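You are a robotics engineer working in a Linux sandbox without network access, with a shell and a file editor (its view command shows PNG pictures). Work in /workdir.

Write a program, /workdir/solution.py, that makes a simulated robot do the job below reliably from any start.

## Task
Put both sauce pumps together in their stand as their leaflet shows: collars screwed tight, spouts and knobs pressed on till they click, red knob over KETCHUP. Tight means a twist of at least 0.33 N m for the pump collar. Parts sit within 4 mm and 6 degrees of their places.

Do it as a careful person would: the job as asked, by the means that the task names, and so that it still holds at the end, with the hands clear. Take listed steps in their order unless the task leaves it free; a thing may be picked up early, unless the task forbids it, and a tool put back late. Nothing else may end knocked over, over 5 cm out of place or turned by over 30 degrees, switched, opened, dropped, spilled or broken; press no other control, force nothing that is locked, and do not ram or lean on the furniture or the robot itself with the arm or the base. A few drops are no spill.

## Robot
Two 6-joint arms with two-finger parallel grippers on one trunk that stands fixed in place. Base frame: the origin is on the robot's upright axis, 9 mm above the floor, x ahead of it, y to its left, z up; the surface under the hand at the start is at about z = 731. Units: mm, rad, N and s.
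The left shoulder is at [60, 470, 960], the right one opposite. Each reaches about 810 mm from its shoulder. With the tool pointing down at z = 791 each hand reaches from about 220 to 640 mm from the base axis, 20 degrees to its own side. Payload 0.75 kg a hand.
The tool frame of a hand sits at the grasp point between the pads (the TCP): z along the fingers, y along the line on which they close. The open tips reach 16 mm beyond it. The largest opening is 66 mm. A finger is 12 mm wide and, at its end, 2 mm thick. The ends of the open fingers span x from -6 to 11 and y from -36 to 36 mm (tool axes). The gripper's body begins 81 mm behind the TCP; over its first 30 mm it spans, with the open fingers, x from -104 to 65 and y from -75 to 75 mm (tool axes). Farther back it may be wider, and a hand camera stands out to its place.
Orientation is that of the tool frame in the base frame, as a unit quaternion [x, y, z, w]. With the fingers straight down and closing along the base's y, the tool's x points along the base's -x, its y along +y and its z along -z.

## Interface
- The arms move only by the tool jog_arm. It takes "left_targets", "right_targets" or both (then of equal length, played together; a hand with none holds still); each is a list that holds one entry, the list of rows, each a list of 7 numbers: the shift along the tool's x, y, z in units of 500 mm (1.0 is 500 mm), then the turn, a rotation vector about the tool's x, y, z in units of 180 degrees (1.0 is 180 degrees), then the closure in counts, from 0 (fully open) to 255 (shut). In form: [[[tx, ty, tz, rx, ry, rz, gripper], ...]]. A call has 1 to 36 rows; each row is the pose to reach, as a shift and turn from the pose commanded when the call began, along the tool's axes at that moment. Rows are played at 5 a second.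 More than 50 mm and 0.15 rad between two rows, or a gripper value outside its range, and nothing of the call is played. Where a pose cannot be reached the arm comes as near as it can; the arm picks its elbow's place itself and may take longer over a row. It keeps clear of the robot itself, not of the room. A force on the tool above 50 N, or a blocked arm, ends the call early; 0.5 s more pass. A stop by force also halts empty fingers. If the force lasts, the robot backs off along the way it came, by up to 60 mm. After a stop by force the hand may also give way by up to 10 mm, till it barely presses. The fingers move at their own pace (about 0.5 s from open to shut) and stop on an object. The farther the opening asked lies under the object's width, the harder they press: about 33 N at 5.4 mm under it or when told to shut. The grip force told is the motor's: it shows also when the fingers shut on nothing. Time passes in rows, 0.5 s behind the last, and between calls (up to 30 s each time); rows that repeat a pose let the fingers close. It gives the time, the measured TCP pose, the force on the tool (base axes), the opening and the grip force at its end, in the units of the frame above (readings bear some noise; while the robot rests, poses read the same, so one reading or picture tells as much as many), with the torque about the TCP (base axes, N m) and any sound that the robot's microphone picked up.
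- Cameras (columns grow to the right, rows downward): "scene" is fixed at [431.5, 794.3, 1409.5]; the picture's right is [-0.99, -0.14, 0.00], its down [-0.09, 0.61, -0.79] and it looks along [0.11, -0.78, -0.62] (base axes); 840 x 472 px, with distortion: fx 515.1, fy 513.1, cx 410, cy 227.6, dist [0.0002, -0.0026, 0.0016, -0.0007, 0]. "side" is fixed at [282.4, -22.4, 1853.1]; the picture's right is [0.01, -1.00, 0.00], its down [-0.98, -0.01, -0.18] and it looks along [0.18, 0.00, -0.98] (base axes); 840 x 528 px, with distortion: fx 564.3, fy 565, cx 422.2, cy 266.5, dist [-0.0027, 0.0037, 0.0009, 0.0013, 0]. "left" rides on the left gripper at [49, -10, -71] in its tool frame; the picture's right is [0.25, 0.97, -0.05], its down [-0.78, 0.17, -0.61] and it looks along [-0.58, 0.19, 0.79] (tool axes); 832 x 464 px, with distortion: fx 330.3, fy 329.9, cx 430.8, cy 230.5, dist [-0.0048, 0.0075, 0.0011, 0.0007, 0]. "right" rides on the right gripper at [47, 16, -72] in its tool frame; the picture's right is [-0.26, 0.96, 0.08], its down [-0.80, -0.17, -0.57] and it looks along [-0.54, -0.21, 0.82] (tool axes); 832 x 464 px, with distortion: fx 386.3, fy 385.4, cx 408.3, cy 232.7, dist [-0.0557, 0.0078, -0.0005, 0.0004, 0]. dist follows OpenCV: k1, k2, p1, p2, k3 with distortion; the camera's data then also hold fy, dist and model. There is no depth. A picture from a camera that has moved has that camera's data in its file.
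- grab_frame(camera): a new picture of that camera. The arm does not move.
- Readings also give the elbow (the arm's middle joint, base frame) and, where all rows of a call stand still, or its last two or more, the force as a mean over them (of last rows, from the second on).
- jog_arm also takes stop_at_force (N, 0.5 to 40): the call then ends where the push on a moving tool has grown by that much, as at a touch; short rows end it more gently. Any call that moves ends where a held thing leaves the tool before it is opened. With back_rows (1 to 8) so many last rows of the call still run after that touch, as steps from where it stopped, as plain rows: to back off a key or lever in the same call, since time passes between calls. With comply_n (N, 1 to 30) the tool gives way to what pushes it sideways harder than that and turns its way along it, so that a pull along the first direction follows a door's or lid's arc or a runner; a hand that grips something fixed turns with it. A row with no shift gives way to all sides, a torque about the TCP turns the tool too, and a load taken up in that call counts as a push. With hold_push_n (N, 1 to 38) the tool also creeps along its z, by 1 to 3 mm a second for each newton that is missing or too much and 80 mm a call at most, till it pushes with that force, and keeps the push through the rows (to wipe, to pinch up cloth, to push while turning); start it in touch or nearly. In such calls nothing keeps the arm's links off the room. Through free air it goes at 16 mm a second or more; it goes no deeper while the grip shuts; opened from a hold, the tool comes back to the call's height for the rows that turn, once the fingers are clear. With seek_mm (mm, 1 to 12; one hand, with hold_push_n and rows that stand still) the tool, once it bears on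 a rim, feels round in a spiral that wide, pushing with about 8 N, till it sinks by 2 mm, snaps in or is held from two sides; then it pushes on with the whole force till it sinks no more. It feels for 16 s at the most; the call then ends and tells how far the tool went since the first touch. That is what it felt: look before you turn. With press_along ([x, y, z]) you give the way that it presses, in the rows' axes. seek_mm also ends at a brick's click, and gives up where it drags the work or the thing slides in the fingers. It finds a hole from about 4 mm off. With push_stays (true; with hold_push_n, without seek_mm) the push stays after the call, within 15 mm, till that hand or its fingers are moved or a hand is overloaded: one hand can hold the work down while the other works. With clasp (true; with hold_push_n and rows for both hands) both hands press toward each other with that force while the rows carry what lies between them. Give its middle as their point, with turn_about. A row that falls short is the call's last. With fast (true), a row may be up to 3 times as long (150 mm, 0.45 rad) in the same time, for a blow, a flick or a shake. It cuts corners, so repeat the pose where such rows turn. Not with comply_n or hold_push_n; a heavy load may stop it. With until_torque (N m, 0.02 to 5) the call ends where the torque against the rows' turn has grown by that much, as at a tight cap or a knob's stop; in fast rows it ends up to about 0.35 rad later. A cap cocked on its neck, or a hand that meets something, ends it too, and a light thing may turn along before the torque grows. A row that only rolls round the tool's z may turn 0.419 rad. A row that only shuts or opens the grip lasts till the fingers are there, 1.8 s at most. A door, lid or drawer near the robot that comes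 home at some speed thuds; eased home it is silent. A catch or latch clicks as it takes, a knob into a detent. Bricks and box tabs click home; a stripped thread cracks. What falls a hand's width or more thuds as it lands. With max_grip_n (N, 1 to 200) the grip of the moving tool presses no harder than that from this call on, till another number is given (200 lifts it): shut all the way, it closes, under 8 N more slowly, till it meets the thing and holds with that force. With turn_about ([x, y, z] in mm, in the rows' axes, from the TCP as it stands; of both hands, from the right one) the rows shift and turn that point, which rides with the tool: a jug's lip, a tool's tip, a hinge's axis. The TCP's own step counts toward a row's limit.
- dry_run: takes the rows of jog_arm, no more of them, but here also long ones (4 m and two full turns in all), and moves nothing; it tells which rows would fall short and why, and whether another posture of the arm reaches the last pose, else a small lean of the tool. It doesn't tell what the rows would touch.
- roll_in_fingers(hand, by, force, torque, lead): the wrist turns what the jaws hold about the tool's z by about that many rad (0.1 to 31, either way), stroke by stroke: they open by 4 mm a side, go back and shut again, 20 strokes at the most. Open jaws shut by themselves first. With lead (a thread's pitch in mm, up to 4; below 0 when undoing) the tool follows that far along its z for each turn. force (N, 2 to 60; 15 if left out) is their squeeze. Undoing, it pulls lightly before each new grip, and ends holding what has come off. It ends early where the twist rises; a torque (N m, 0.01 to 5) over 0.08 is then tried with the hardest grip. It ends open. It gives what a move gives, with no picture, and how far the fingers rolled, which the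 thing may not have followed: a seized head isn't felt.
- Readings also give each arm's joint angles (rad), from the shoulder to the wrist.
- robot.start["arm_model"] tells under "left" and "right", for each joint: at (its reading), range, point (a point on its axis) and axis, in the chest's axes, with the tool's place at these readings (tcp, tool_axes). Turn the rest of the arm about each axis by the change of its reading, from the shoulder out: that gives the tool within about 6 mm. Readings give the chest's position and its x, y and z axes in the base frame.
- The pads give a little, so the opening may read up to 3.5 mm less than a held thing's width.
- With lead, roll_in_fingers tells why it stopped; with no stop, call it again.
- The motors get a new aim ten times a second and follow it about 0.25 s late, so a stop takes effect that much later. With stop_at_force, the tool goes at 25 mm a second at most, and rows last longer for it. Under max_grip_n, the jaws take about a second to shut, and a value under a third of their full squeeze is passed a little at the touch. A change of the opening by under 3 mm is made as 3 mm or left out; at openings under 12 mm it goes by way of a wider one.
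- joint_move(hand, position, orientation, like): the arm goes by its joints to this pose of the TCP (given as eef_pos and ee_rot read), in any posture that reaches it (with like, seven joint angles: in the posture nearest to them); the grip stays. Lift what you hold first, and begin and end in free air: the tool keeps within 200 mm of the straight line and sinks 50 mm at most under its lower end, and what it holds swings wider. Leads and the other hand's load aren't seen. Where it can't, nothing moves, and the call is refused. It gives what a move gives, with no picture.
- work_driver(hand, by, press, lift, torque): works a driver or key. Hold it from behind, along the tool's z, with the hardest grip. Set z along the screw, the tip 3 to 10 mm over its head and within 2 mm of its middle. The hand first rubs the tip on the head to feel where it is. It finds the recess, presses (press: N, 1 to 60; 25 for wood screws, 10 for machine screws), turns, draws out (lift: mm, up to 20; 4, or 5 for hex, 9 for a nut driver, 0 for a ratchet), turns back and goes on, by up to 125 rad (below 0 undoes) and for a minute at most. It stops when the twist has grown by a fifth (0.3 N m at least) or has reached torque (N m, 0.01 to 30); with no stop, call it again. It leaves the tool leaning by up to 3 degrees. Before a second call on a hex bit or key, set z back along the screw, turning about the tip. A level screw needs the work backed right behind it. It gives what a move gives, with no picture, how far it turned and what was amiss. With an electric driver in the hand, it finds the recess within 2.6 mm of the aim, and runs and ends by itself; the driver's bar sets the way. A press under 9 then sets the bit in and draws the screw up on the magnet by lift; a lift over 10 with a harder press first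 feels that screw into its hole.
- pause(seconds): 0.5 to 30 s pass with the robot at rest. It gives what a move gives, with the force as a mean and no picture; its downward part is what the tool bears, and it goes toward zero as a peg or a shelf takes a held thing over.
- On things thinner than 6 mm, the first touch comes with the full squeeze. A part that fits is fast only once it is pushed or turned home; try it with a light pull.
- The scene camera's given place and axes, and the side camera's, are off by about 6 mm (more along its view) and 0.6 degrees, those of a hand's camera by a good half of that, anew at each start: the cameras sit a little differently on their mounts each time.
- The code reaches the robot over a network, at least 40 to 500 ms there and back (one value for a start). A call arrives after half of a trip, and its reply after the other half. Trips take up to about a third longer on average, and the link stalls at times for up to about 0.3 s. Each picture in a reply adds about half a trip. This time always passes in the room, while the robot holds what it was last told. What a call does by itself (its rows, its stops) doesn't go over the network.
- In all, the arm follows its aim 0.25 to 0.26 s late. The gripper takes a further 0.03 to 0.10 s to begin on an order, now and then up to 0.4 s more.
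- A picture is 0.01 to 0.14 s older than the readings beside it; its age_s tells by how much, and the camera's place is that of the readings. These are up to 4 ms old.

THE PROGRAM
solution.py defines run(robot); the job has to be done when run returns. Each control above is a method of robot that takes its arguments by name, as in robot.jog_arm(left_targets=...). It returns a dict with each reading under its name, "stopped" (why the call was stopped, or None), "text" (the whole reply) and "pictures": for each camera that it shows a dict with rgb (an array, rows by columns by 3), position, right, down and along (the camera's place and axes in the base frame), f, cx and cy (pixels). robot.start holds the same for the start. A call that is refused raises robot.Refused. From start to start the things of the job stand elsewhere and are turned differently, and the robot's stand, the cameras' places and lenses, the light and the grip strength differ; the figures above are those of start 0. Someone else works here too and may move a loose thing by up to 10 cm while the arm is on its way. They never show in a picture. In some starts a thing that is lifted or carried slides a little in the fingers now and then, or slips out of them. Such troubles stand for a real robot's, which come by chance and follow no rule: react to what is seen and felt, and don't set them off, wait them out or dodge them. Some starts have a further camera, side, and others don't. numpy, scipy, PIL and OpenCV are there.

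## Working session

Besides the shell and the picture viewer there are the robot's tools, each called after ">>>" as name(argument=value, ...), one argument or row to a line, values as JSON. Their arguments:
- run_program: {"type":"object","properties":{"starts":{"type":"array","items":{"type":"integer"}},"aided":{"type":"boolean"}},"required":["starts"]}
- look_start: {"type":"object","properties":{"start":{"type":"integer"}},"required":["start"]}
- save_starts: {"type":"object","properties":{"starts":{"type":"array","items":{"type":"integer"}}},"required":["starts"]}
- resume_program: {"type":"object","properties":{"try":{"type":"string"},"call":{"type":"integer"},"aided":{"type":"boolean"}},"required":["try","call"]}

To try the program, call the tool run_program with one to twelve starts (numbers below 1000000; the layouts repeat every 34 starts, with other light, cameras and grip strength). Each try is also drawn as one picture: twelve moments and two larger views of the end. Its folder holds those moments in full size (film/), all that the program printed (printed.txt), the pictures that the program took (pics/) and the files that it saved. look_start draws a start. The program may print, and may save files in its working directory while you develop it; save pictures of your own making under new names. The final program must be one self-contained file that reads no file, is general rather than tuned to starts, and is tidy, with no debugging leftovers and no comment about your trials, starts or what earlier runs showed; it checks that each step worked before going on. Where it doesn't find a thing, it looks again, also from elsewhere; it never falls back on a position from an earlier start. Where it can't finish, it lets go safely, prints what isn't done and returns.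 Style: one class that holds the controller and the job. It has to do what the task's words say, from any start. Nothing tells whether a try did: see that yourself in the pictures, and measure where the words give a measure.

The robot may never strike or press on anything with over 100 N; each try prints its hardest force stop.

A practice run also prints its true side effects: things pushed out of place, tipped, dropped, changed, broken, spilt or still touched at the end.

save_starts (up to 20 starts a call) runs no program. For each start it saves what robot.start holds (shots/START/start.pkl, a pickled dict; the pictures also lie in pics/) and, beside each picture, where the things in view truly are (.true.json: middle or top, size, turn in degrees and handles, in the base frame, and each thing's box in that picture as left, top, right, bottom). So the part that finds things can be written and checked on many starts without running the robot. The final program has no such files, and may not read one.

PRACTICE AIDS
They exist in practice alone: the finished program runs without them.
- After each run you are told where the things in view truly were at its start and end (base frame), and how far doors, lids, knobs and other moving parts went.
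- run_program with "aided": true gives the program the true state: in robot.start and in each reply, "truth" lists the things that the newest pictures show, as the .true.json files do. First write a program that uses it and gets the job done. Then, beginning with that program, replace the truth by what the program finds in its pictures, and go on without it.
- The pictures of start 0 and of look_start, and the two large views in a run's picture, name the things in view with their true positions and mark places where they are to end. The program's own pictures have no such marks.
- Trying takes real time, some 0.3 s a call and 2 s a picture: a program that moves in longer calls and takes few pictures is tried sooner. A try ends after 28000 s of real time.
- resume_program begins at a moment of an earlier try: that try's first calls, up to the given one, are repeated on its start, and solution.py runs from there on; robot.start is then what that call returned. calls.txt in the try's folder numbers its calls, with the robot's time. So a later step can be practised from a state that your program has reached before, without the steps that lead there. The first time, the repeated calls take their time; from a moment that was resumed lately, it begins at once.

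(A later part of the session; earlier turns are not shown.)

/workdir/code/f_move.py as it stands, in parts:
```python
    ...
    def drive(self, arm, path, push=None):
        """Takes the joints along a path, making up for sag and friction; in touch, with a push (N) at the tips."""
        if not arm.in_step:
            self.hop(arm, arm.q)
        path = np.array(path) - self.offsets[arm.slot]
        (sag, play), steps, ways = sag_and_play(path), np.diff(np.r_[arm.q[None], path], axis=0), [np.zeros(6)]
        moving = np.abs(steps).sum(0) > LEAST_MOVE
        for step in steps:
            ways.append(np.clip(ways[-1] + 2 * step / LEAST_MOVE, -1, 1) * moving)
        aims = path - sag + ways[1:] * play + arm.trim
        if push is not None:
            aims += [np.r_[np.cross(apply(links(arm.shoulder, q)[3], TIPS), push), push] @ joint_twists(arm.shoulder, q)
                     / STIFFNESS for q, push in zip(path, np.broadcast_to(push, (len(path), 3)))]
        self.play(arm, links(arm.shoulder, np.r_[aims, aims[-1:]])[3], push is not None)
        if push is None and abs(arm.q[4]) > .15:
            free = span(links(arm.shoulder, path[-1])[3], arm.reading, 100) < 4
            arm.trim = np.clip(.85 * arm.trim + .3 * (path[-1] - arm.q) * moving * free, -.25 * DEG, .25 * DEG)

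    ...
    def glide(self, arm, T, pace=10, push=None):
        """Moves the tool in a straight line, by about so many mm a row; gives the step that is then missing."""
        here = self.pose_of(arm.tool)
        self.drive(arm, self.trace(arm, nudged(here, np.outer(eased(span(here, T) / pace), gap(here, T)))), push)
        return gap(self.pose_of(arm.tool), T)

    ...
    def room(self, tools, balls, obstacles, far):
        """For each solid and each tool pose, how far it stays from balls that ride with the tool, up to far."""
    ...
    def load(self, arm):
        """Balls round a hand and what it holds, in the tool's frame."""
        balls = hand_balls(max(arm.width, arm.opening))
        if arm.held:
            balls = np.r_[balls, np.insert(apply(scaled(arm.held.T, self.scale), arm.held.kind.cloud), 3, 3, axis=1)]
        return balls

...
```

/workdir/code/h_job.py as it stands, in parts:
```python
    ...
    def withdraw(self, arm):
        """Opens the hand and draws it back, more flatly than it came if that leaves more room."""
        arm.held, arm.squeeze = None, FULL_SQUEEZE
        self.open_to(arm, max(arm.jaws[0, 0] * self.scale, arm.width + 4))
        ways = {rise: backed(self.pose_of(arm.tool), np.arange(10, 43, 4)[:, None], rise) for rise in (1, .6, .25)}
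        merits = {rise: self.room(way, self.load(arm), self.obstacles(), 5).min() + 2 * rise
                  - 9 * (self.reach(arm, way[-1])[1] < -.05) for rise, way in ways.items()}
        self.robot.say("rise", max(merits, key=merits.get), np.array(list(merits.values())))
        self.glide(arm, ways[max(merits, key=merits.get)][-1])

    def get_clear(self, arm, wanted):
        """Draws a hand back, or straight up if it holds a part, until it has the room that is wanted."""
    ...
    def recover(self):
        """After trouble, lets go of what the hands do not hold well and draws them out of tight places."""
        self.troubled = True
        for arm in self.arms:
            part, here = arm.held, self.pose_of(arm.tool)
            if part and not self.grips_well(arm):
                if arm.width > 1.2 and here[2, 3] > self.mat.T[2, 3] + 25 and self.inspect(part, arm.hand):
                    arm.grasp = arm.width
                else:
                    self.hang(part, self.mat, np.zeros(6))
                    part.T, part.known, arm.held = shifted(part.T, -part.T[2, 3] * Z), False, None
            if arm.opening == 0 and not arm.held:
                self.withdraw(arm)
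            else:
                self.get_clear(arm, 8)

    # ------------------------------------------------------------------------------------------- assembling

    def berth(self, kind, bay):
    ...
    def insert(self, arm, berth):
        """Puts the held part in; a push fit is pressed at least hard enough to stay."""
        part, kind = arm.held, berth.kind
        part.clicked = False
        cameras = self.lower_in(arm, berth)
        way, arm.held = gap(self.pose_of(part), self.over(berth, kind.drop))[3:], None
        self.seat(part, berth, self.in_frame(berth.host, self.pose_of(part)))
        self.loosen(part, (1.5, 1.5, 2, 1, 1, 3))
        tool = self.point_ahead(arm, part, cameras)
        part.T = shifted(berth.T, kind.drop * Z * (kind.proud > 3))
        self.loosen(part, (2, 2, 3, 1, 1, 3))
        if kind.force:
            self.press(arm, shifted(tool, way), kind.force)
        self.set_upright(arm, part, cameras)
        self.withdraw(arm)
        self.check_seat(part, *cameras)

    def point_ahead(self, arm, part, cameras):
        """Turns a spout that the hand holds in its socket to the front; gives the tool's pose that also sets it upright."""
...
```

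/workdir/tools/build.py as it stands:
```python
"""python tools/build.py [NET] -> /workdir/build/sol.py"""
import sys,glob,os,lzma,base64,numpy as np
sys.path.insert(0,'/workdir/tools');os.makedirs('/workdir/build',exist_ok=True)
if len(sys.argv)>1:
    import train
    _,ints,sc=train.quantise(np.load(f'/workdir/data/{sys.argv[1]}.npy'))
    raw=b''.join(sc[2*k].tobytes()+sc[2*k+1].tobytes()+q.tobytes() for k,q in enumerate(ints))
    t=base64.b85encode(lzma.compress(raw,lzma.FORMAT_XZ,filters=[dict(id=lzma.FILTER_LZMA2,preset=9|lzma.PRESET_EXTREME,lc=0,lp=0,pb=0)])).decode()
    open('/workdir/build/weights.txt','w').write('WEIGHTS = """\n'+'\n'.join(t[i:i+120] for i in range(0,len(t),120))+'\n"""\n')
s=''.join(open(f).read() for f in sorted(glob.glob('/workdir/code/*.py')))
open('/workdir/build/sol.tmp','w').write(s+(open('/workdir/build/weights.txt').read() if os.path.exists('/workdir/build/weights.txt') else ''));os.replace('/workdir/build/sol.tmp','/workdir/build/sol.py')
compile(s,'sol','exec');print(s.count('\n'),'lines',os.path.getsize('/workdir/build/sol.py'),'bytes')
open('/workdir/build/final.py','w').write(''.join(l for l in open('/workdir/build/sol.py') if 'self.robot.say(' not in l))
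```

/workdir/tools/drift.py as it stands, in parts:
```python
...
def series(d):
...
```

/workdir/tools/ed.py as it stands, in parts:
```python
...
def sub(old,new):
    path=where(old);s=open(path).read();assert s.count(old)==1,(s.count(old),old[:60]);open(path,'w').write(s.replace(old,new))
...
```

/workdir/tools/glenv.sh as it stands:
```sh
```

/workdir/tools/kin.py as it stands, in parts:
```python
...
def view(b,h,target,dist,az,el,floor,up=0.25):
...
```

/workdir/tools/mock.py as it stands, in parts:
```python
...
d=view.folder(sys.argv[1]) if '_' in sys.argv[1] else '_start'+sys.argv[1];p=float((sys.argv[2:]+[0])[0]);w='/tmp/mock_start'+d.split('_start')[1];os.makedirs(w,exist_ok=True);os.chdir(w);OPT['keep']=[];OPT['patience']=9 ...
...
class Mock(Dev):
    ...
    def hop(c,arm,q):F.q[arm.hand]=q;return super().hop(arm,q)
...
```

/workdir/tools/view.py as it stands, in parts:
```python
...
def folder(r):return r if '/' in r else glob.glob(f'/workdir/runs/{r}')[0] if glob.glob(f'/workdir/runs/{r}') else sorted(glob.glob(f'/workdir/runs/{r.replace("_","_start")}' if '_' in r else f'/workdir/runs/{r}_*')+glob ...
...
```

```bash
cd /workdir && . tools/env.sh; cat tools/drift.py; cat tools/tpress.py; cat tools/env.sh; ls -t tools | head -30
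```

```text
"""Reading minus tracked aim (sag taken out), in joint space, over a run; hops marked"""
from dev import *;import view
def series(d):
    f=open(d+'/calls.pkl','rb');aim={};out={h:[] for h in HANDS};hops={h:[] for h in HANDS}
    while True:
        try:n,name,k,r=pickle.load(f)
        except EOFError:break
        if name=='joint_move':aim[k['hand']]=pose(Rotation.from_quat(k['orientation']).as_matrix(),k['position']);hops[k['hand']].append(n)
        if name=='jog_arm':
            h='left' if 'left_targets' in k else 'right';rows=np.array(k[h+'_targets'][0]);row=rows[-1]
            aim[h]=aim[h]@pose(turn(row[3:6]*np.pi),row[:3]*500)
            if r['stopped']:continue
            T=pose(Rotation.from_quat(r[h+'_ee_rot']).as_matrix(),r[h+'_eef_pos']);sh=np.array([60.,470*SIDE[h],960])
            q=np.delete(r[h+'_joint angles'],2)*np.where([1,0,0,1,0,1],-SIDE[h],1)
            out[h].append((n,aim[h],T,q))
    res={}
    for h,v in out.items():
        n,A,T,q=map(np.array,zip(*v));sh=np.array([60.,470*SIDE[h],960])
        res[h]=(n,(gap(A,T)-gap(links(sh,q-sag_and_play(q)[0])[3],links(sh,q)[3]))/([DEG]*3+[1]*3),hops[h])
    return res
if __name__=='__main__':
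    ims=[]
    for run in sys.argv[1:]:
        row=[]
        for h,(n,e,hops) in series(view.folder(run)).items():
            im=np.full((160,800,3),255,'u1');cv2.line(im,(0,80),(800,80),(0,0,0));cv2.putText(im,run+' '+h,(5,14),0,.5,(0,0,0))
            for x in hops:cv2.line(im,(int(x*.66),0),(int(x*.66),160),(200,200,200))
            for a,v in zip(n,e):
                for j,col in enumerate(((0,0,255),(0,160,0),(255,0,0))):cv2.circle(im,(int(a*.66),int(80-v[3+j]*5)),1,col,-1)
            row.append(np.pad(im,((1,1),(1,1),(0,0))))
        ims.append(np.hstack(row))
    cv2.imwrite('/workdir/v/a.png',np.vstack(ims))
"""Plunger presses: hand height and force step by step."""
import sys,re,view
for run in sys.argv[1:]:
    print('==',run);on=False;row=[]
    for l in open(view.folder(run)+'/trace.txt'):
        w=l.split()
        if len(w)<3:continue
        if w[2]=='put_in':on=w[3]=='plunger'
        if not on:continue
        nums=lambda s:[float(x) for x in s.split()]
        b=re.findall(r'\[([^\[\]]*)\]',l)
        if w[2]=='press':home=nums(b[0])[2];row=[f'{w[0]} home {home:.0f} {" ".join(w[-3:])}:'];depth=len(l)-len(l[12:].lstrip())
        elif row and w[2]=='glide' and len(b)>=3:
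            e=nums(b[1]);row.append(f'{nums(b[0])[2]+e[2]-home:.0f}/{nums(b[-1])[2]:.0f}')
        elif row and w[2]=='set_upright':print(' '.join(row));row=[]
        if w[2]=='set_upright' and b:print('   lean',b[0],w[-1][:4])
        if w[2]=='pose_in' and nums(b[0])[5]>-20:print('   SEEN',b[0],w[-1][:4])
. /workdir/tools/glenv.sh
export LP_NUM_THREADS=0 OPENBLAS_NUM_THREADS=1 MALLOC_MMAP_THRESHOLD_=1000000000 MALLOC_TRIM_THRESHOLD_=1000000000
bgrun(){ python -c "import subprocess,sys;subprocess.Popen(sys.argv[2:],stdout=open(sys.argv[1],'w'),stderr=subprocess.STDOUT,stdin=subprocess.DEVNULL,start_new_session=True,preexec_fn=lambda:__import__('os').nice(15))" "$@"; }
waittrain(){ for i in $(seq 1 114); do pgrep -f "python3.13 tools/train.py" >/dev/null || break; sleep 5; done; }
train2(){ rm -f /dev/shm/n*.bin; bgrun /tmp/train11.log python tools/train.py "$@"; sleep 3; bgrun /tmp/train12.log python tools/train.py "$@"; }
export PYTHONPATH=$PYTHONPATH:/workdir/tools:/workdir/build
tr_(){ awk -v a=$2 -v b=$3 '$1>=a && $1<=b' $(python -c "import view;print(view.folder('$1'))")/trace.txt | grep -v " trace \|  -> (\[" | sed -E 's/ +/ /g;s/\[ /[/g;s/^ ?([0-9]+) [0-9.]+/\1/;s/ \([0-9.]+s\)//;s/ left / L /;s/ right / R /' | cut -c1-${4:-150}; }
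ts_(){ tr_ $1 $2 $3 200 | grep -v "^[0-9]* travel\|^[0-9]* watch\|^[0-9]* find .* 0.00 \|^[0-9]* approach \| withdraw \|^[0-9]* -> \|^[0-9]* carry\|^[0-9]* choose" | awk '/glide/{sub(/\] \[[^]]*\] F/,"] F");sub(/Mz [^ ]* /,"")} {print}' | cut -c1-${4:-130}; }
mock_(){ for n in "$@"; do echo "$n: $(python tools/mock.py $n 2>&1 | uniq -c | tr -s ' ' | sed 's/^ 1 //;s/Both pumps.*/OK/' | tr '\n' ' ' | cut -c1-260)"; done; }
drift.py
__pycache__
dev.py
leafcheck.py
ends.py
x_rod.py
tplunge.py
tpress.py
audit.py
rebuild.py
pics.py
x_pop.py
tlid.py
x_screw.py
wb.py
casts.py
tdry.py
tfail.py
tplan.py
qs.py
finals.py
patch.py
treal.py
env.sh
tmap.py
mock.py
raw.py
plungers.py
slips.py
spouts.py
```

```bash
cd /workdir && . tools/env.sh; grep -h REFUSED runs/0[34]*/trace.txt | cut -c1-250 | sort | uniq -c | sort -rn | head; python - <<'E'
import pickle,glob,collections,re
cnt=collections.Counter();ex={}
hops=0
for f in sorted(glob.glob('runs/04[02]_*/calls.pkl'))+sorted(glob.glob('runs/037_*/calls.pkl')):
    h=open(f,'rb')
    while True:
        try:n,name,k,r=pickle.load(h)
        except Exception:break
        hops+=name=='joint_move'
        for l in r['text'].split('\n'):
            if 'reach' in l or 'commanded' in l or 'short' in l or 'clear' in l:
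                key=re.sub(r'[-\d.]+','#',l)[:260];cnt[key]+=1;ex.setdefault(key,[]).append((f[5:17],n,len(list(k.values())[0][0]) if name=='jog_arm' else name,l[:330]))
print(hops)
for k,v in cnt.most_common(14):print(v,*ex[k][:2],sep='\n   ')
E
```

```text
      1  929 1844.8       REFUSED joint_move it found no way there; nothing moved
      1  919 1535.5       REFUSED joint_move it found no way there; nothing moved
      1  903 1500.5       REFUSED joint_move it found no way there; nothing moved
      1  882 1572.9       REFUSED joint_move it found no way there; nothing moved
      1  810 1348.2       REFUSED joint_move it found no way there; nothing moved
      1  800 1284.8       REFUSED joint_move it found no way there; nothing moved
      1  794 1344.8       REFUSED joint_move it found no way there; nothing moved
      1  780 1394.5       REFUSED joint_move it found no way there; nothing moved
      1  777 1376.0       REFUSED joint_move it found no way there; nothing moved
      1  748 1327.1       REFUSED joint_move it found no way there; nothing moved
344
8
   ('040_start282', 81, 14, 'stopped in row 6 (right hand): the held thing left the tool; the commanded pose is now the measured one')
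   ('040_start298', 105, 4, 'stopped in row 1 (right hand): the held thing left the tool; the commanded pose is now the measured one')
2
   ('037_start249', 522, 16, 'right hand out of reach, approached as far as the arm can: row 1 (row 1: the arm is stretched; short by 0.0 mm and 0.052 rad)')
   ('037_start249', 555, 15, 'right hand out of reach, approached as far as the arm can: row 1 (row 1: the arm is stretched; short by 0.0 mm and 0.052 rad)')
2
   ('037_start264', 510, 10, 'stopped in row 8 (right hand): the force on the tool passed its limit at 50 N (the readings are from after the stop); the commanded pose is now the measured one')
   ('037_start264', 514, 9, 'stopped in row 8 (right hand): the force on the tool passed its limit at 50 N (the readings are from after the stop); the commanded pose is now the measured one')
1
   ('042_start340', 780, 6, 'stopped in row 6 (left hand): the held thing left the tool; the commanded pose is now the measured one')
1
   ('037_start249', 630, 2, "right hand out of reach, approached as far as the arm can: row 1 (row 1: the arm can't take that pose from this posture; short by 0.0 mm and 0.052 rad)")
```

```bash
cd /workdir && . tools/env.sh; awk '$1>=925' runs/044_start411/calls.txt | awk '{printf "%s %s %s | ", $1,$2,$4}'; echo; grep -n joint_move runs/044_start411/calls.txt | awk '{print $1}' | cut -d: -f1 | tr '\n' ' '; ls runs/044_start411/pics | grep png | tail -45 | tr '\n' ' '; ls runs/044_start411/pics | grep png | grep "^10[0-9][0-9]" | tr '\n' ' '
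```

```text
925 1856.3 jog_arm | 926 1857.7 jog_arm | 927 1860.5 jog_arm | 928 1861.8 jog_arm | 929 1863.9 jog_arm | 930 1867.3 jog_arm | 931 1867.7 grab_frame | 932 1871.9 jog_arm | 933 1873.1 jog_arm | 934 1875.1 jog_arm | 935 1878.3 jog_arm | 936 1878.7 grab_frame | 937 1883.0 jog_arm | 938 1884.2 jog_arm | 939 1886.1 jog_arm | 940 1889.8 jog_arm | 941 1890.1 grab_frame | 942 1893.9 jog_arm | 943 1895.2 jog_arm | 944 1897.3 jog_arm | 945 1898.7 jog_arm | 946 1900.1 jog_arm | 947 1901.6 jog_arm | 948 1904.4 jog_arm | 949 1905.7 jog_arm | 950 1907.8 jog_arm | 951 1911.1 jog_arm | 952 1911.4 grab_frame | 953 1915.1 jog_arm | 954 1916.4 jog_arm | 955 1917.8 jog_arm | 956 1919.3 jog_arm | 957 1920.7 jog_arm | 958 1922.2 jog_arm | 959 1923.6 jog_arm | 960 1925.0 jog_arm | 961 1927.1 jog_arm | 962 1927.5 grab_frame | 963 1930.8 jog_arm | 964 1932.4 joint_move | 965 1935.5 jog_arm | 966 1935.9 grab_frame | 967 1938.3 jog_arm | 968 1938.6 grab_frame | 969 1940.8 jog_arm | 970 1942.2 jog_arm | 971 1943.7 jog_arm | 972 1945.8 jog_arm | 973 1946.1 grab_frame | 974 1951.0 jog_arm | 975 1952.6 joint_move | 976 1955.0 jog_arm | 977 1955.4 grab_frame | 978 1957.4 jog_arm | 979 1958.7 jog_arm | 980 1959.1 grab_frame | 981 1961.6 jog_arm | 982 1966.2 jog_arm | 983 1966.5 grab_frame | 984 1968.5 jog_arm | 985 1969.9 jog_arm | 986 1971.3 jog_arm | 987 1973.3 jog_arm | 988 1973.6 grab_frame | 989 1978.7 jog_arm | 990 1982.0 jog_arm | 991 1982.3 grab_frame | 992 1984.6 jog_arm | 993 1986.1 jog_arm | 994 1987.5 jog_arm | 995 1989.0 jog_arm | 996 1990.5 jog_arm | 997 1992.5 jog_arm | 998 1995.0 jog_arm | 999 1995.4 grab_frame | 1000 1997.7 jog_arm | 1001 1999.2 jog_arm | 1002 2000.6 jog_arm | 1003 2002.6 jog_arm | 1004 2005.1 jog_arm | 1005 2005.5 grab_frame | 1006 2007.9 jog_arm | 1007 2009.3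 jog_arm | 1008 2010.7 jog_arm | 1009 2012.0 jog_arm | 1010 2014.0 jog_arm | 1011 2016.6 jog_arm | 1012 2017.0 grab_frame | 1013 2019.5 jog_arm | 1014 2021.0 jog_arm | 1015 2022.5 jog_arm | 1016 2023.9 jog_arm | 1017 2025.3 jog_arm | 1018 2027.4 jog_arm | 1019 2029.7 jog_arm | 1020 2030.1 grab_frame | 1021 2032.5 jog_arm | 1022 2033.9 jog_arm | 1023 2035.2 jog_arm | 1024 2037.2 jog_arm | 1025 2039.8 jog_arm | 1026 2040.1 grab_frame | 1027 2042.5 jog_arm | 1028 2044.0 jog_arm | 1029 2045.4 jog_arm | 1030 2047.6 jog_arm | 1031 2050.1 jog_arm | 1032 2050.4 grab_frame | 1033 2052.8 jog_arm | 1034 2054.2 jog_arm | 1035 2055.6 jog_arm | 1036 2057.1 jog_arm | 1037 2058.5 jog_arm | 1038 2060.6 jog_arm | 1039 2063.1 jog_arm | 1040 2063.5 grab_frame | 1041 2065.9 jog_arm | 1042 2067.4 jog_arm | 1043 2069.4 jog_arm | 1044 2072.4 jog_arm | 1045 2072.7 grab_frame | 1046 2075.1 jog_arm | 1047 2076.6 jog_arm | 1048 2078.1 jog_arm | 1049 2079.5 jog_arm | 1050 2081.6 jog_arm | 1051 2084.1 jog_arm | 1052 2084.4 grab_frame | 1053 2086.8 jog_arm | 1054 2088.3 jog_arm | 1055 2089.7 jog_arm | 1056 2091.2 jog_arm | 1057 2093.2 jog_arm | 1058 2097.3 jog_arm | 
5 14 31 37 132 245 284 295 330 462 527 563 627 814 825 964 975 770_left.png 775_left.png 780_left.png 785_left.png 790_left.png 796_left.png 801_left.png 806_left.png 817_left.png 828_left.png 834_left.png 845_left.png 856_left.png 869_left.png 873_right.png 875_right.png 880_right.png 886_right.png 887_left.png 892_right.png 893_left.png 895_right.png 896_left.png 899_right.png 900_left.png 903_right.png 904_left.png 909_right.png 910_left.png 912_right.png 918_right.png 923_right.png 929_right.png 934_right.png 939_right.png 944_right.png 949_right.png 954_right.png 959_right.png 964_right.png 970_right.png 975_right.png 980_right.png 991_right.png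 996_right.png 1001_right.png 1012_right.png 1023_right.png 1027_right.png 1029_right.png 1034_right.png 1038_right.png 1041_right.png 1044_right.png 1049_right.png 1052_left.png 1060_left.png 1066_left.png 1074_left.png 1082_left.png 1088_left.png 1094_left.png 
```

```bash
cd /workdir && . tools/env.sh; grep -c REFUSED runs/0[34]*/trace.txt | grep -v ":0" | tr '\n' ' '; echo; for f in $(grep -l REFUSED runs/04*/trace.txt | head -4); do echo $f; grep -B2 -A3 REFUSED $f | cut -c1-170 | head -24; done; python - <<'E'
import glob,re
for d in sorted(glob.glob('/workdir/runs/044_*')):
    calls=[l.split() for l in open(d+'/calls.txt')]
    g=[int(c[0]) for c in calls if c[3]=='grab_frame']
    p=sorted(int(f.split('/')[-1].split('_')[0]) for f in glob.glob(d+'/pics/*.png') if '/000_' not in f)
    off=[b-a for a,b in zip(g,p)]
    print(d[-3:],len(calls),len(g),len(p),[(a,o) for a,o,o0 in zip(g,off,[0]+off) if o!=o0][:30])
E
```

```text
runs/030_start204/trace.txt:2 runs/030_start206/trace.txt:1 runs/030_start209/trace.txt:1 runs/030_start214/trace.txt:1 runs/030_start215/trace.txt:1 runs/030_start226/trace.txt:1 runs/030_start232/trace.txt:1 runs/037_start249/trace.txt:1 runs/037_start269/trace.txt:1 runs/037_start271/trace.txt:2 runs/037_start297/trace.txt:1 runs/040_start259/trace.txt:2 runs/040_start266/trace.txt:1 runs/040_start285/trace.txt:1 runs/040_start286/trace.txt:2 runs/040_start289/trace.txt:4 runs/040_start296/trace.txt:1 runs/042_start343/trace.txt:1 runs/042_start344/trace.txt:1 runs/042_start347/trace.txt:1 runs/042_start351/trace.txt:1 runs/042_start352/trace.txt:1 runs/042_start360/trace.txt:4 runs/042_start373/trace.txt:1 
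runs/040_start259/trace.txt
 209  322.6     park right
 210  327.2      travel right [ 358.2 -440.8 1093.4] t22 a6 err [ 0.9 -0.4  0.6] 
 211  330.3       REFUSED joint_move it found no way there; nothing moved
 211  330.3       xx hop Refused('it found no way there; nothing moved')
 213  335.4     travel left [614.6  19.2 972.2] t49 a-21 err [ 1.2 -2.3 -0.1] 
 213  335.4    watch right [617.6  20.1 860.9] arr(3, 6) 30
--
 475  720.1   insert left collar#1
 475  720.1    carry left arr(1, 4, 4) 65
 476  724.2       REFUSED joint_move it found no way there; nothing moved
 476  724.2       xx hop Refused('it found no way there; nothing moved')
 478  729.2     travel left [614.1  25.5 942.5] t51 a-22 err [ 1.4  1.5 -1.6] 
 478  729.2    watch right [620.6  20.1 904.8] arr(3, 6) 30
runs/040_start266/trace.txt
 557  880.5     park left
 558  884.8      travel left [ 357.8  439.9 1093.7] t23 a-6 err [ 0.5 -0.1  0.5] 
 559  888.3       REFUSED joint_move it found no way there; nothing moved
 559  888.3       xx hop Refused('it found no way there; nothing moved')
 561  893.8     travel right [611.7 -69.7 949.2] t41 a32 err [-0.3 -1.4  0.3] 
 561  893.8    watch left [614.4 -66.6 868.8] arr(3, 6) 30
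runs/040_start285/trace.txt
 747 1323.0   set_down left arr(1, 4, 4)
 747 1323.0    carry left arr(1, 4, 4) 26
 748 1327.1       REFUSED joint_move it found no way there; nothing moved
 748 1327.1       xx hop Refused('it found no way there; nothing moved')
 750 1336.1     travel left [550.4 313.6 817. ] t64 a-4 err [ 0.7 -0.1  0.5] 
 750 1336.1    carry left arr(1, 4, 4) 26.30
runs/040_start286/trace.txt
 334  542.9   insert left spring#1
 334  542.9    carry left arr(1, 4, 4) 40.70
 335  546.6       REFUSED joint_move it found no way there; nothing moved
 335  546.6       xx hop Refused('it found no way there; nothing moved')
 337  551.4     travel left [558.2   0.9 929. ] t39 a-39 err [ 1.5  0.7 -0.4] 
 337  551.4    watch right [559.5  -1.6 865.6] arr(3, 6) 30
--
 692 1131.1   insert right knob#1
 692 1131.1    carry right arr(1, 4, 4) 25
 693 1134.9       REFUSED joint_move it found no way there; nothing moved
 693 1134.9       xx hop Refused('it found no way there; nothing moved')
 695 1139.8     travel right [555.9  -6.6 943.8] t40 a47 err [-0.4 -0.3  0.6] 
 695 1139.8    watch left [558.5  -3.8 899.6] arr(3, 6) 30
400 1092 372 372 [(9, 2), (13, 3), (17, 4), (21, 5), (25, 6), (33, 8), (37, 10), (42, 11), (50, 12), (53, 13), (59, 14), (64, 16), (70, 17), (74, 18), (81, 19), (88, 20), (92, 21), (99, 22), (105, 23), (114, 24), (118, 25), (129, 26), (141, 27), (151, 28), (158, 29), (166, 30), (171, 31), (186, 32), (197, 33), (208, 34)]
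401 867 314 314 [(7, 1), (9, 2), (13, 3), (18, 4), (22, 5), (24, 6), (30, 7), (33, 8), (39, 9), (42, 10), (47, 11), (51, 12), (53, 13), (60, 14), (64, 15), (72, 16), (76, 17), (83, 18), (86, 19), (100, 20), (103, 21), (113, 22), (119, 23), (128, 24), (136, 25), (143, 26), (152, 27), (163, 28), (175, 29), (191, 30)]
402 1180 412 412 [(7, 1), (9, 2), (13, 3), (18, 4), (22, 5), (24, 6), (34, 8), (37, 9), (40, 10), (43, 12), (51, 13), (55, 15), (59, 16), (66, 17), (76, 18), (82, 19), (87, 20), (91, 21), (99, 22), (105, 23), (111, 24), (121, 25), (131, 26), (141, 27), (152, 28), (168, 29), (176, 30), (186, 31), (207, 32), (222, 33)]
403 816 297 297 [(7, 1), (9, 2), (13, 3), (18, 4), (22, 5), (24, 6), (30, 7), (33, 8), (36, 9), (42, 10), (48, 11), (51, 12), (58, 13), (61, 14), (67, 15), (76, 16), (82, 17), (85, 18), (98, 19), (102, 20), (108, 21), (111, 22), (126, 23), (131, 24), (139, 25), (149, 26), (158, 27), (167, 28), (181, 29), (191, 30)]
404 872 305 305 [(7, 1), (11, 2), (16, 3), (18, 4), (22, 5), (24, 6), (30, 7), (33, 8), (37, 9), (41, 10), (44, 11), (50, 12), (53, 13), (57, 14), (64, 15), (71, 17), (75, 18), (84, 19), (88, 20), (97, 21), (101, 22), (109, 23), (117, 24), (126, 25), (134, 26), (147, 27), (157, 28), (166, 29), (175, 30), (185, 31)]
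405 899 319 319 [(7, 1), (11, 2), (16, 3), (20, 4), (24, 5), (31, 6), (35, 7), (39, 8), (47, 9), (50, 10), (56, 11), (60, 13), (65, 14), (68, 15), (77, 16), (83, 17), (86, 18), (99, 19), (102, 20), (113, 21), (121, 22), (130, 23), (137, 24), (141, 25), (154, 26), (163, 27), (167, 28), (176, 29), (186, 30), (199, 31)]
406 1048 365 365 [(7, 1), (11, 2), (16, 3), (20, 4), (24, 5), (31, 6), (35, 7), (41, 8), (44, 9), (49, 10), (54, 11), (62, 13), (66, 14), (74, 15), (78, 16), (86, 17), (89, 18), (101, 19), (107, 20), (118, 21), (123, 22), (137, 23), (140, 24), (151, 26), (168, 27), (176, 28), (188, 29), (208, 30), (229, 31), (238, 32)]
407 907 317 317 [(7, 1), (9, 2), (13, 3), (18, 4), (22, 5), (24, 6), (31, 7), (35, 9), (41, 10), (49, 11), (53, 12), (59, 13), (62, 14), (65, 15), (73, 16), (77, 17), (82, 18), (90, 19), (102, 20), (105, 21), (115, 22), (121, 23), (138, 24), (143, 25), (151, 26), (164, 27), (174, 28), (179, 29), (195, 30), (207, 31)]
408 919 318 318 [(7, 1), (9, 2), (13, 3), (18, 4), (22, 5), (24, 6), (30, 7), (33, 8), (39, 9), (42, 10), (47, 11), (51, 12), (53, 13), (60, 14), (63, 15), (67, 16), (76, 17), (82, 18), (85, 19), (97, 20), (100, 21), (110, 22), (115, 23), (125, 24), (130, 25), (138, 26), (146, 27), (156, 28), (168, 29), (177, 30)]
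409 957 338 338 [(7, 1), (11, 2), (16, 3), (18, 4), (22, 5), (24, 6), (30, 7), (33, 8), (37, 9), (45, 11), (48, 12), (54, 13), (59, 15), (62, 16), (68, 17), (73, 18), (79, 19), (83, 20), (89, 21), (97, 22), (103, 23), (115, 24), (121, 25), (128, 26), (137, 27), (149, 28), (157, 29), (172, 30), (178, 31), (190, 32)]
410 1024 357 357 [(7, 2), (11, 3), (16, 4), (20, 5), (24, 6), (30, 7), (32, 8), (36, 9), (39, 11), (45, 12), (48, 13), (53, 14), (56, 15), (60, 16), (69, 17), (73, 18), (77, 19), (83, 20), (86, 21), (94, 22), (99, 23), (115, 24), (126, 25), (132, 26), (141, 27), (150, 28), (157, 29), (167, 30), (181, 31), (199, 32)]
411 1058 322 322 [(7, 1), (9, 2), (13, 3), (18, 4), (20, 5), (24, 6), (33, 8), (36, 9), (39, 10), (42, 11), (44, 12), (48, 13), (51, 14), (55, 15), (59, 16), (67, 17), (73, 18), (78, 19), (81, 20), (89, 21), (93, 22), (102, 23), (111, 24), (120, 25), (129, 26), (147, 27), (160, 28), (168, 29), (181, 30), (190, 31)]
```

```bash
cd /workdir && . tools/env.sh; python - <<'E'
from drift import *
s=series(view.folder('037_249'))
n,e,h=s['right'];print(h)
for a,v in zip(n,e):
    if 516<a<530 or 550<a<562 or 622<a<660:print(a,v)
E
tr_ 037_249 622 640 | head -40
```

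```text
[14, 458, 469, 523, 556, 631, 850, 861]
517 [ 0.4 -0.3 -0.1 -1.9  2.3  9.1]
518 [ 0.3 -0.2  0.1  0.2  1.   7.5]
519 [ 1.1 -0.4 -0.2  1.5  1.9  7.8]
520 [ 1.5 -3.   0.8  5.4  2.1 33.1]
522 [  4.7  -2.7 -74.2  -3.1   9.8  24.3]
524 [-0.8  0.1 -0.   3.2 -2.3 -7.8]
527 [ 0.5 -0.5  0.1 -2.8  2.6  9.7]
529 [ 0.  -0.4  0.2 -1.1 -0.2  8. ]
551 [ 0.2 -0.2  0.1 -0.7  0.9  4. ]
552 [ 0.6 -0.6  0.2  0.5  1.2  8. ]
553 [ 1.5 -2.8  0.7  4.7  3.6 31.7]
555 [  4.   -2.6 -66.6  -3.6   9.   21.8]
557 [-0.6  0.5 -0.1  2.7 -1.9 -8.9]
558 [ 0.5 -1.1  0.2 -1.   3.1 13.5]
560 [ 0.3 -0.2 -0.  -1.3 -0.   7.6]
561 [ 0.5 -0.3  0.  -2.5  3.   8.2]
623 [ 0.9 -1.6 -0.3  5.8 -0.4 13. ]
624 [ 1.1 -2.2  0.1  6.   0.1 22.9]
625 [ 1.2 -3.   0.7  6.2  0.7 29.2]
626 [ 1.  -3.   0.8  6.3  1.2 29.2]
627 [ 1.1 -3.   0.8  6.   1.1 28.8]
628 [ 1.4 -3.   0.5  7.2  1.4 29. ]
629 [ 1.4 -2.8  0.7  7.6  1.2 28.8]
630 [ 1.2 -3.   0.6  8.   0.8 29.2]
632 [-0.6  0.2 -0.1  3.1 -1.4 -7.5]
633 [ 0.5 -0.1  0.1 -3.8  1.7  7. ]
635 [ 0.2 -0.2 -0.4  1.4 -3.6  7.6]
636 [-0.3  0.5 -0.3  1.9 -3.6 -8.2]
637 [ 0.6 -0.2 -0.3 -1.3  1.5  8.9]
638 [ 0.   0.2  0.  -0.2 -0.1  2.6]
639 [ 0.5 -0.1  0.1  0.2  0.9  2.2]
640 [ 0.8 -1.7  0.6  4.3 -0.8 20.1]
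642 [ 0.3 -0.2 -0.2 -2.   0.5  8.3]
643 [ 0.5 -0.2 -0.3  0.8 -0.1  2.3]
644 [ 0.4 -0.2 -0.2  0.3  0.2  2.3]
645 [ 1.1 -1.6 -0.3  5.4 -0.1 13. ]
646 [ 0.9 -1.5  0.1  5.7  0.  12.9]
647 [ 0.8 -1.8  0.6  5.8  0.3 12.7]
648 [ 1.1 -2.5  0.6  5.8  1.  22.8]
649 [ 1.1 -2.5  0.6  5.8  0.9 22.9]
650 [-0.4  0.1 -0.1  1.6 -0.2 -7.6]
657 [ 1.2 -0.8 -0.1  3.  -0.  14. ]
659 [-0.1 -0.4  0.2  1.4  2.6  0.6]
622 sweep -2 200 -1.1 0.28 [9.6 4.6 4.3] 44.5 [0.2 0.1 -1.5 -1.1]
623 sweep -2 200 -1.1 0.3 [9.5 5.7 3.3] 44.5 [0. 0.1 -1.7 -1.2]
624 sweep -2 200 -1.2 0.48 [3.7 0.2 5.1] 44.5 [0.4 0.3 -1.5 -1.4]
625 sweep -2 200 -1.4 0.4 [-5.5 -6.9 9. ] 44.5 [0.8 0.9 -1.2 -1.5]
626 sweep -2 200 -1.5 0.49 [-4.7 -6.5 6.9] 44.5 [0.8 1.3 -1. -1.6]
627 sweep -2 200 -1.6 0.48 [-0.7 -1.8 7.8] 44.9 [0.7 1.3 -1.3 -1.7]
628 sweep -3 200 -1.7 0.28 [-1.2 -3.1 8. ] 44.5 [0.3 2.7 -1.1 -1.6]
629 sweep -3 200 -1.6 0.53 [1. -1.5 5.5] 44.1 [0.5 3.3 -1.2 -1.4]
629 withdraw right
630 xx open_to RuntimeError('the R arm was L short of its aim')
630 xx withdraw RuntimeError('the R arm was L short of its aim')
630 xx screw RuntimeError('the R arm was L short of its aim')
630 recover
631 hop R [633.1 -48.5 869. ] t50 a24 err [2.9 -10.9 -4.3] 
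632 glide R [618.3 -54.7 906.6] t50 a24 err [1.1 -0.6 -1.6] [-0.5 0.1 0. ] F [9.3 7.8 -1.9] Mz 0.09 w 56.2
632 real 31.3
632 screw collar#36
632 widest_swing collar#36
632 -> {arm=right grip=[-2.8 0. 21.7] t45 a0 first=1.16 last=0.04}
633 travel R [617.5 -58.6 898.4] t45 a37 err [-1.6 -0.7 -1.1] 
634 look R stand 0.86 col36:0.97
635 glide R [628.4 -51. 871.8] t45 a36 err [0.8 -1.2 -0.1] [-0.2 0. -0.2] F [-7.4 -6.1 0.5] Mz -0.03 w 56.2
636 glide R [628.4 -51. 871.8] t45 a36 err [0.1 -1. -0. ] [0. -0.1 0. ] F [12.5 8.6 -2.4] Mz -0.04 w 56.2
637 pose_in lid [0.2 -0.2 -2.8 -1. -0.2 0.6] 0.8351648351648352
639 open_to R 0.00 -> 45.2
640 sweep -60 12 0 0.38 [-5.2 -6.8 4.3] 45.2 [0.5 0.7 -0.5 0.4]
```

```bash
cd /workdir && . tools/env.sh; diff -r code bak/code_044 && echo codesame; grep -n "missed" code/*.py; cat tools/ed.py | head -30
```

```text
codesame
code/e_know.py:63:                          clicked=False, picks=0, misses=0, missed=[], shunned=0, red=.3)
code/g_plan.py:31:        It costs more to come as the hand did when it missed the part.
code/g_plan.py:38:        for missed in part.missed:
code/g_plan.py:39:            cost[i] += 4 * np.exp(-(((tools[i] - missed) * [1, 1, 1, .03]) ** 2).sum((1, 2)))
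code/h_job.py:80:        part.missed += [planned] * (part.bay is None)
code/h_job.py:667:        part.misses, part.missed, part.shunned = 0, [], 0
import re,glob
def where(t):
    f=[p for p in sorted(glob.glob('/workdir/code/*.py')) if t in open(p).read()];assert len(f)==1,(t[:70],f);return f[0]
def sub(old,new):
    path=where(old);s=open(path).read();assert s.count(old)==1,(s.count(old),old[:60]);open(path,'w').write(s.replace(old,new))
def span_of(name):
    path=where(f'    def {name}(self');s=open(path).read();i=s.index(f'    def {name}(self');m=re.search(r'\n\n(?=    def |    # ---|    @|\ndef |\Z)|\n\Z',s[i:]);return path,s,i,i+m.start()
def put(new,after=None):
    """Replaces each method in the text, or adds it after the one before it."""
    for text in re.split(r'\n\n(?=    def \w+\(self)',new.strip('\n')):
        name=re.match(r'    def (\w+)',text)[1]
        try:path,s,i,j=span_of(name);s=s[:i]+text+s[j:]
        except AssertionError:path,s,i,j=span_of(after);s=s[:j]+'\n\n'+text+s[j:]
        open(path,'w').write(s);after=name
def drop(name):
    path,s,i,j=span_of(name);open(path,'w').write(s[:i]+s[j+2:])
```

```bash
cd /workdir && . tools/env.sh; python - <<'E'
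from ed import *
sub('''        if not arm.in_step:
            self.hop(arm, arm.q)
''','''        if not arm.in_step:
            with contextlib.suppress(self.robot.Refused):
                self.hop(arm, arm.q)
''')
sub('''        """Opens the hand and draws it back, more flatly than it came if that leaves more room."""
''','''        """Opens the hand and draws it back, more flatly than it came if that leaves more room.

        The robot may have altered the commanded pose in a push at full stretch, so it is set anew for the next move.
        """
''')
sub('''        self.glide(arm, ways[max(merits, key=merits.get)][-1])
''','''        self.glide(arm, ways[max(merits, key=merits.get)][-1])
        arm.in_step = False
''')
sub('''            else:
                self.get_clear(arm, 8)
''','''            else:
                self.get_clear(arm, 8)
                arm.in_step = False
''')
sub('''        part.missed += [planned] * (part.bay is None)
''','''        part.missed.append(planned)
''')
sub('''        tool = self.point_ahead(arm, part, cameras)
        proud =''','''        tool, part.missed = self.point_ahead(arm, part, cameras), []
        proud =''')
E
grep -n "in_step" code/*.py; python tools/build.py; diff <(cut -c1-200 bak/final_044.py) <(cut -c1-200 build/final.py); time mock_ 12 3
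```

```text
code/e_know.py:32:                                    in_step=False, held=None, squeeze=FULL_SQUEEZE, last_opening=WIDE_OPEN))
code/f_move.py:38:                    each.aim, each.in_step = each.reading, False
code/f_move.py:45:        if not arm.in_step:
code/f_move.py:214:        arm.aim, arm.in_step = aim, span(links(arm.shoulder, q)[3], arm.reading) < 30
code/f_move.py:215:        if not arm.in_step:
code/h_job.py:144:        arm.in_step = False
code/h_job.py:203:                arm.in_step = False
2316 lines 687473 bytes
1215c1215,1216
<             self.hop(arm, arm.q)
---
>             with contextlib.suppress(self.robot.Refused):
>                 self.hop(arm, arm.q)
1605c1606
<         part.missed += [planned] * (part.bay is None)
---
>         part.missed.append(planned)
1658c1659,1662
<         """Opens the hand and draws it back, more flatly than it came if that leaves more room."""
---
>         """Opens the hand and draws it back, more flatly than it came if that leaves more room.
> 
>         The robot may have altered the commanded pose in a push at full stretch, so it is set anew for the next move.
>         """
1664a1669
>         arm.in_step = False
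1722a1728
>                 arm.in_step = False
1947c1953
<         tool = self.point_ahead(arm, part, cameras)
---
>         tool, part.missed = self.point_ahead(arm, part, cameras), []
12: lost spout alone:pan alone:lid alone:barrel  2 alone:spout OK calls 398 time 973 plans spout:17 | picks 21 hindr 
3: alone:barrel alone:spring alone:plunger  2 alone:spout OK calls 442 time 1115 plans spout:21 | picks 24 hindr 
real	0m28.039s
user	0m27.742s
sys	0m0.215s
```

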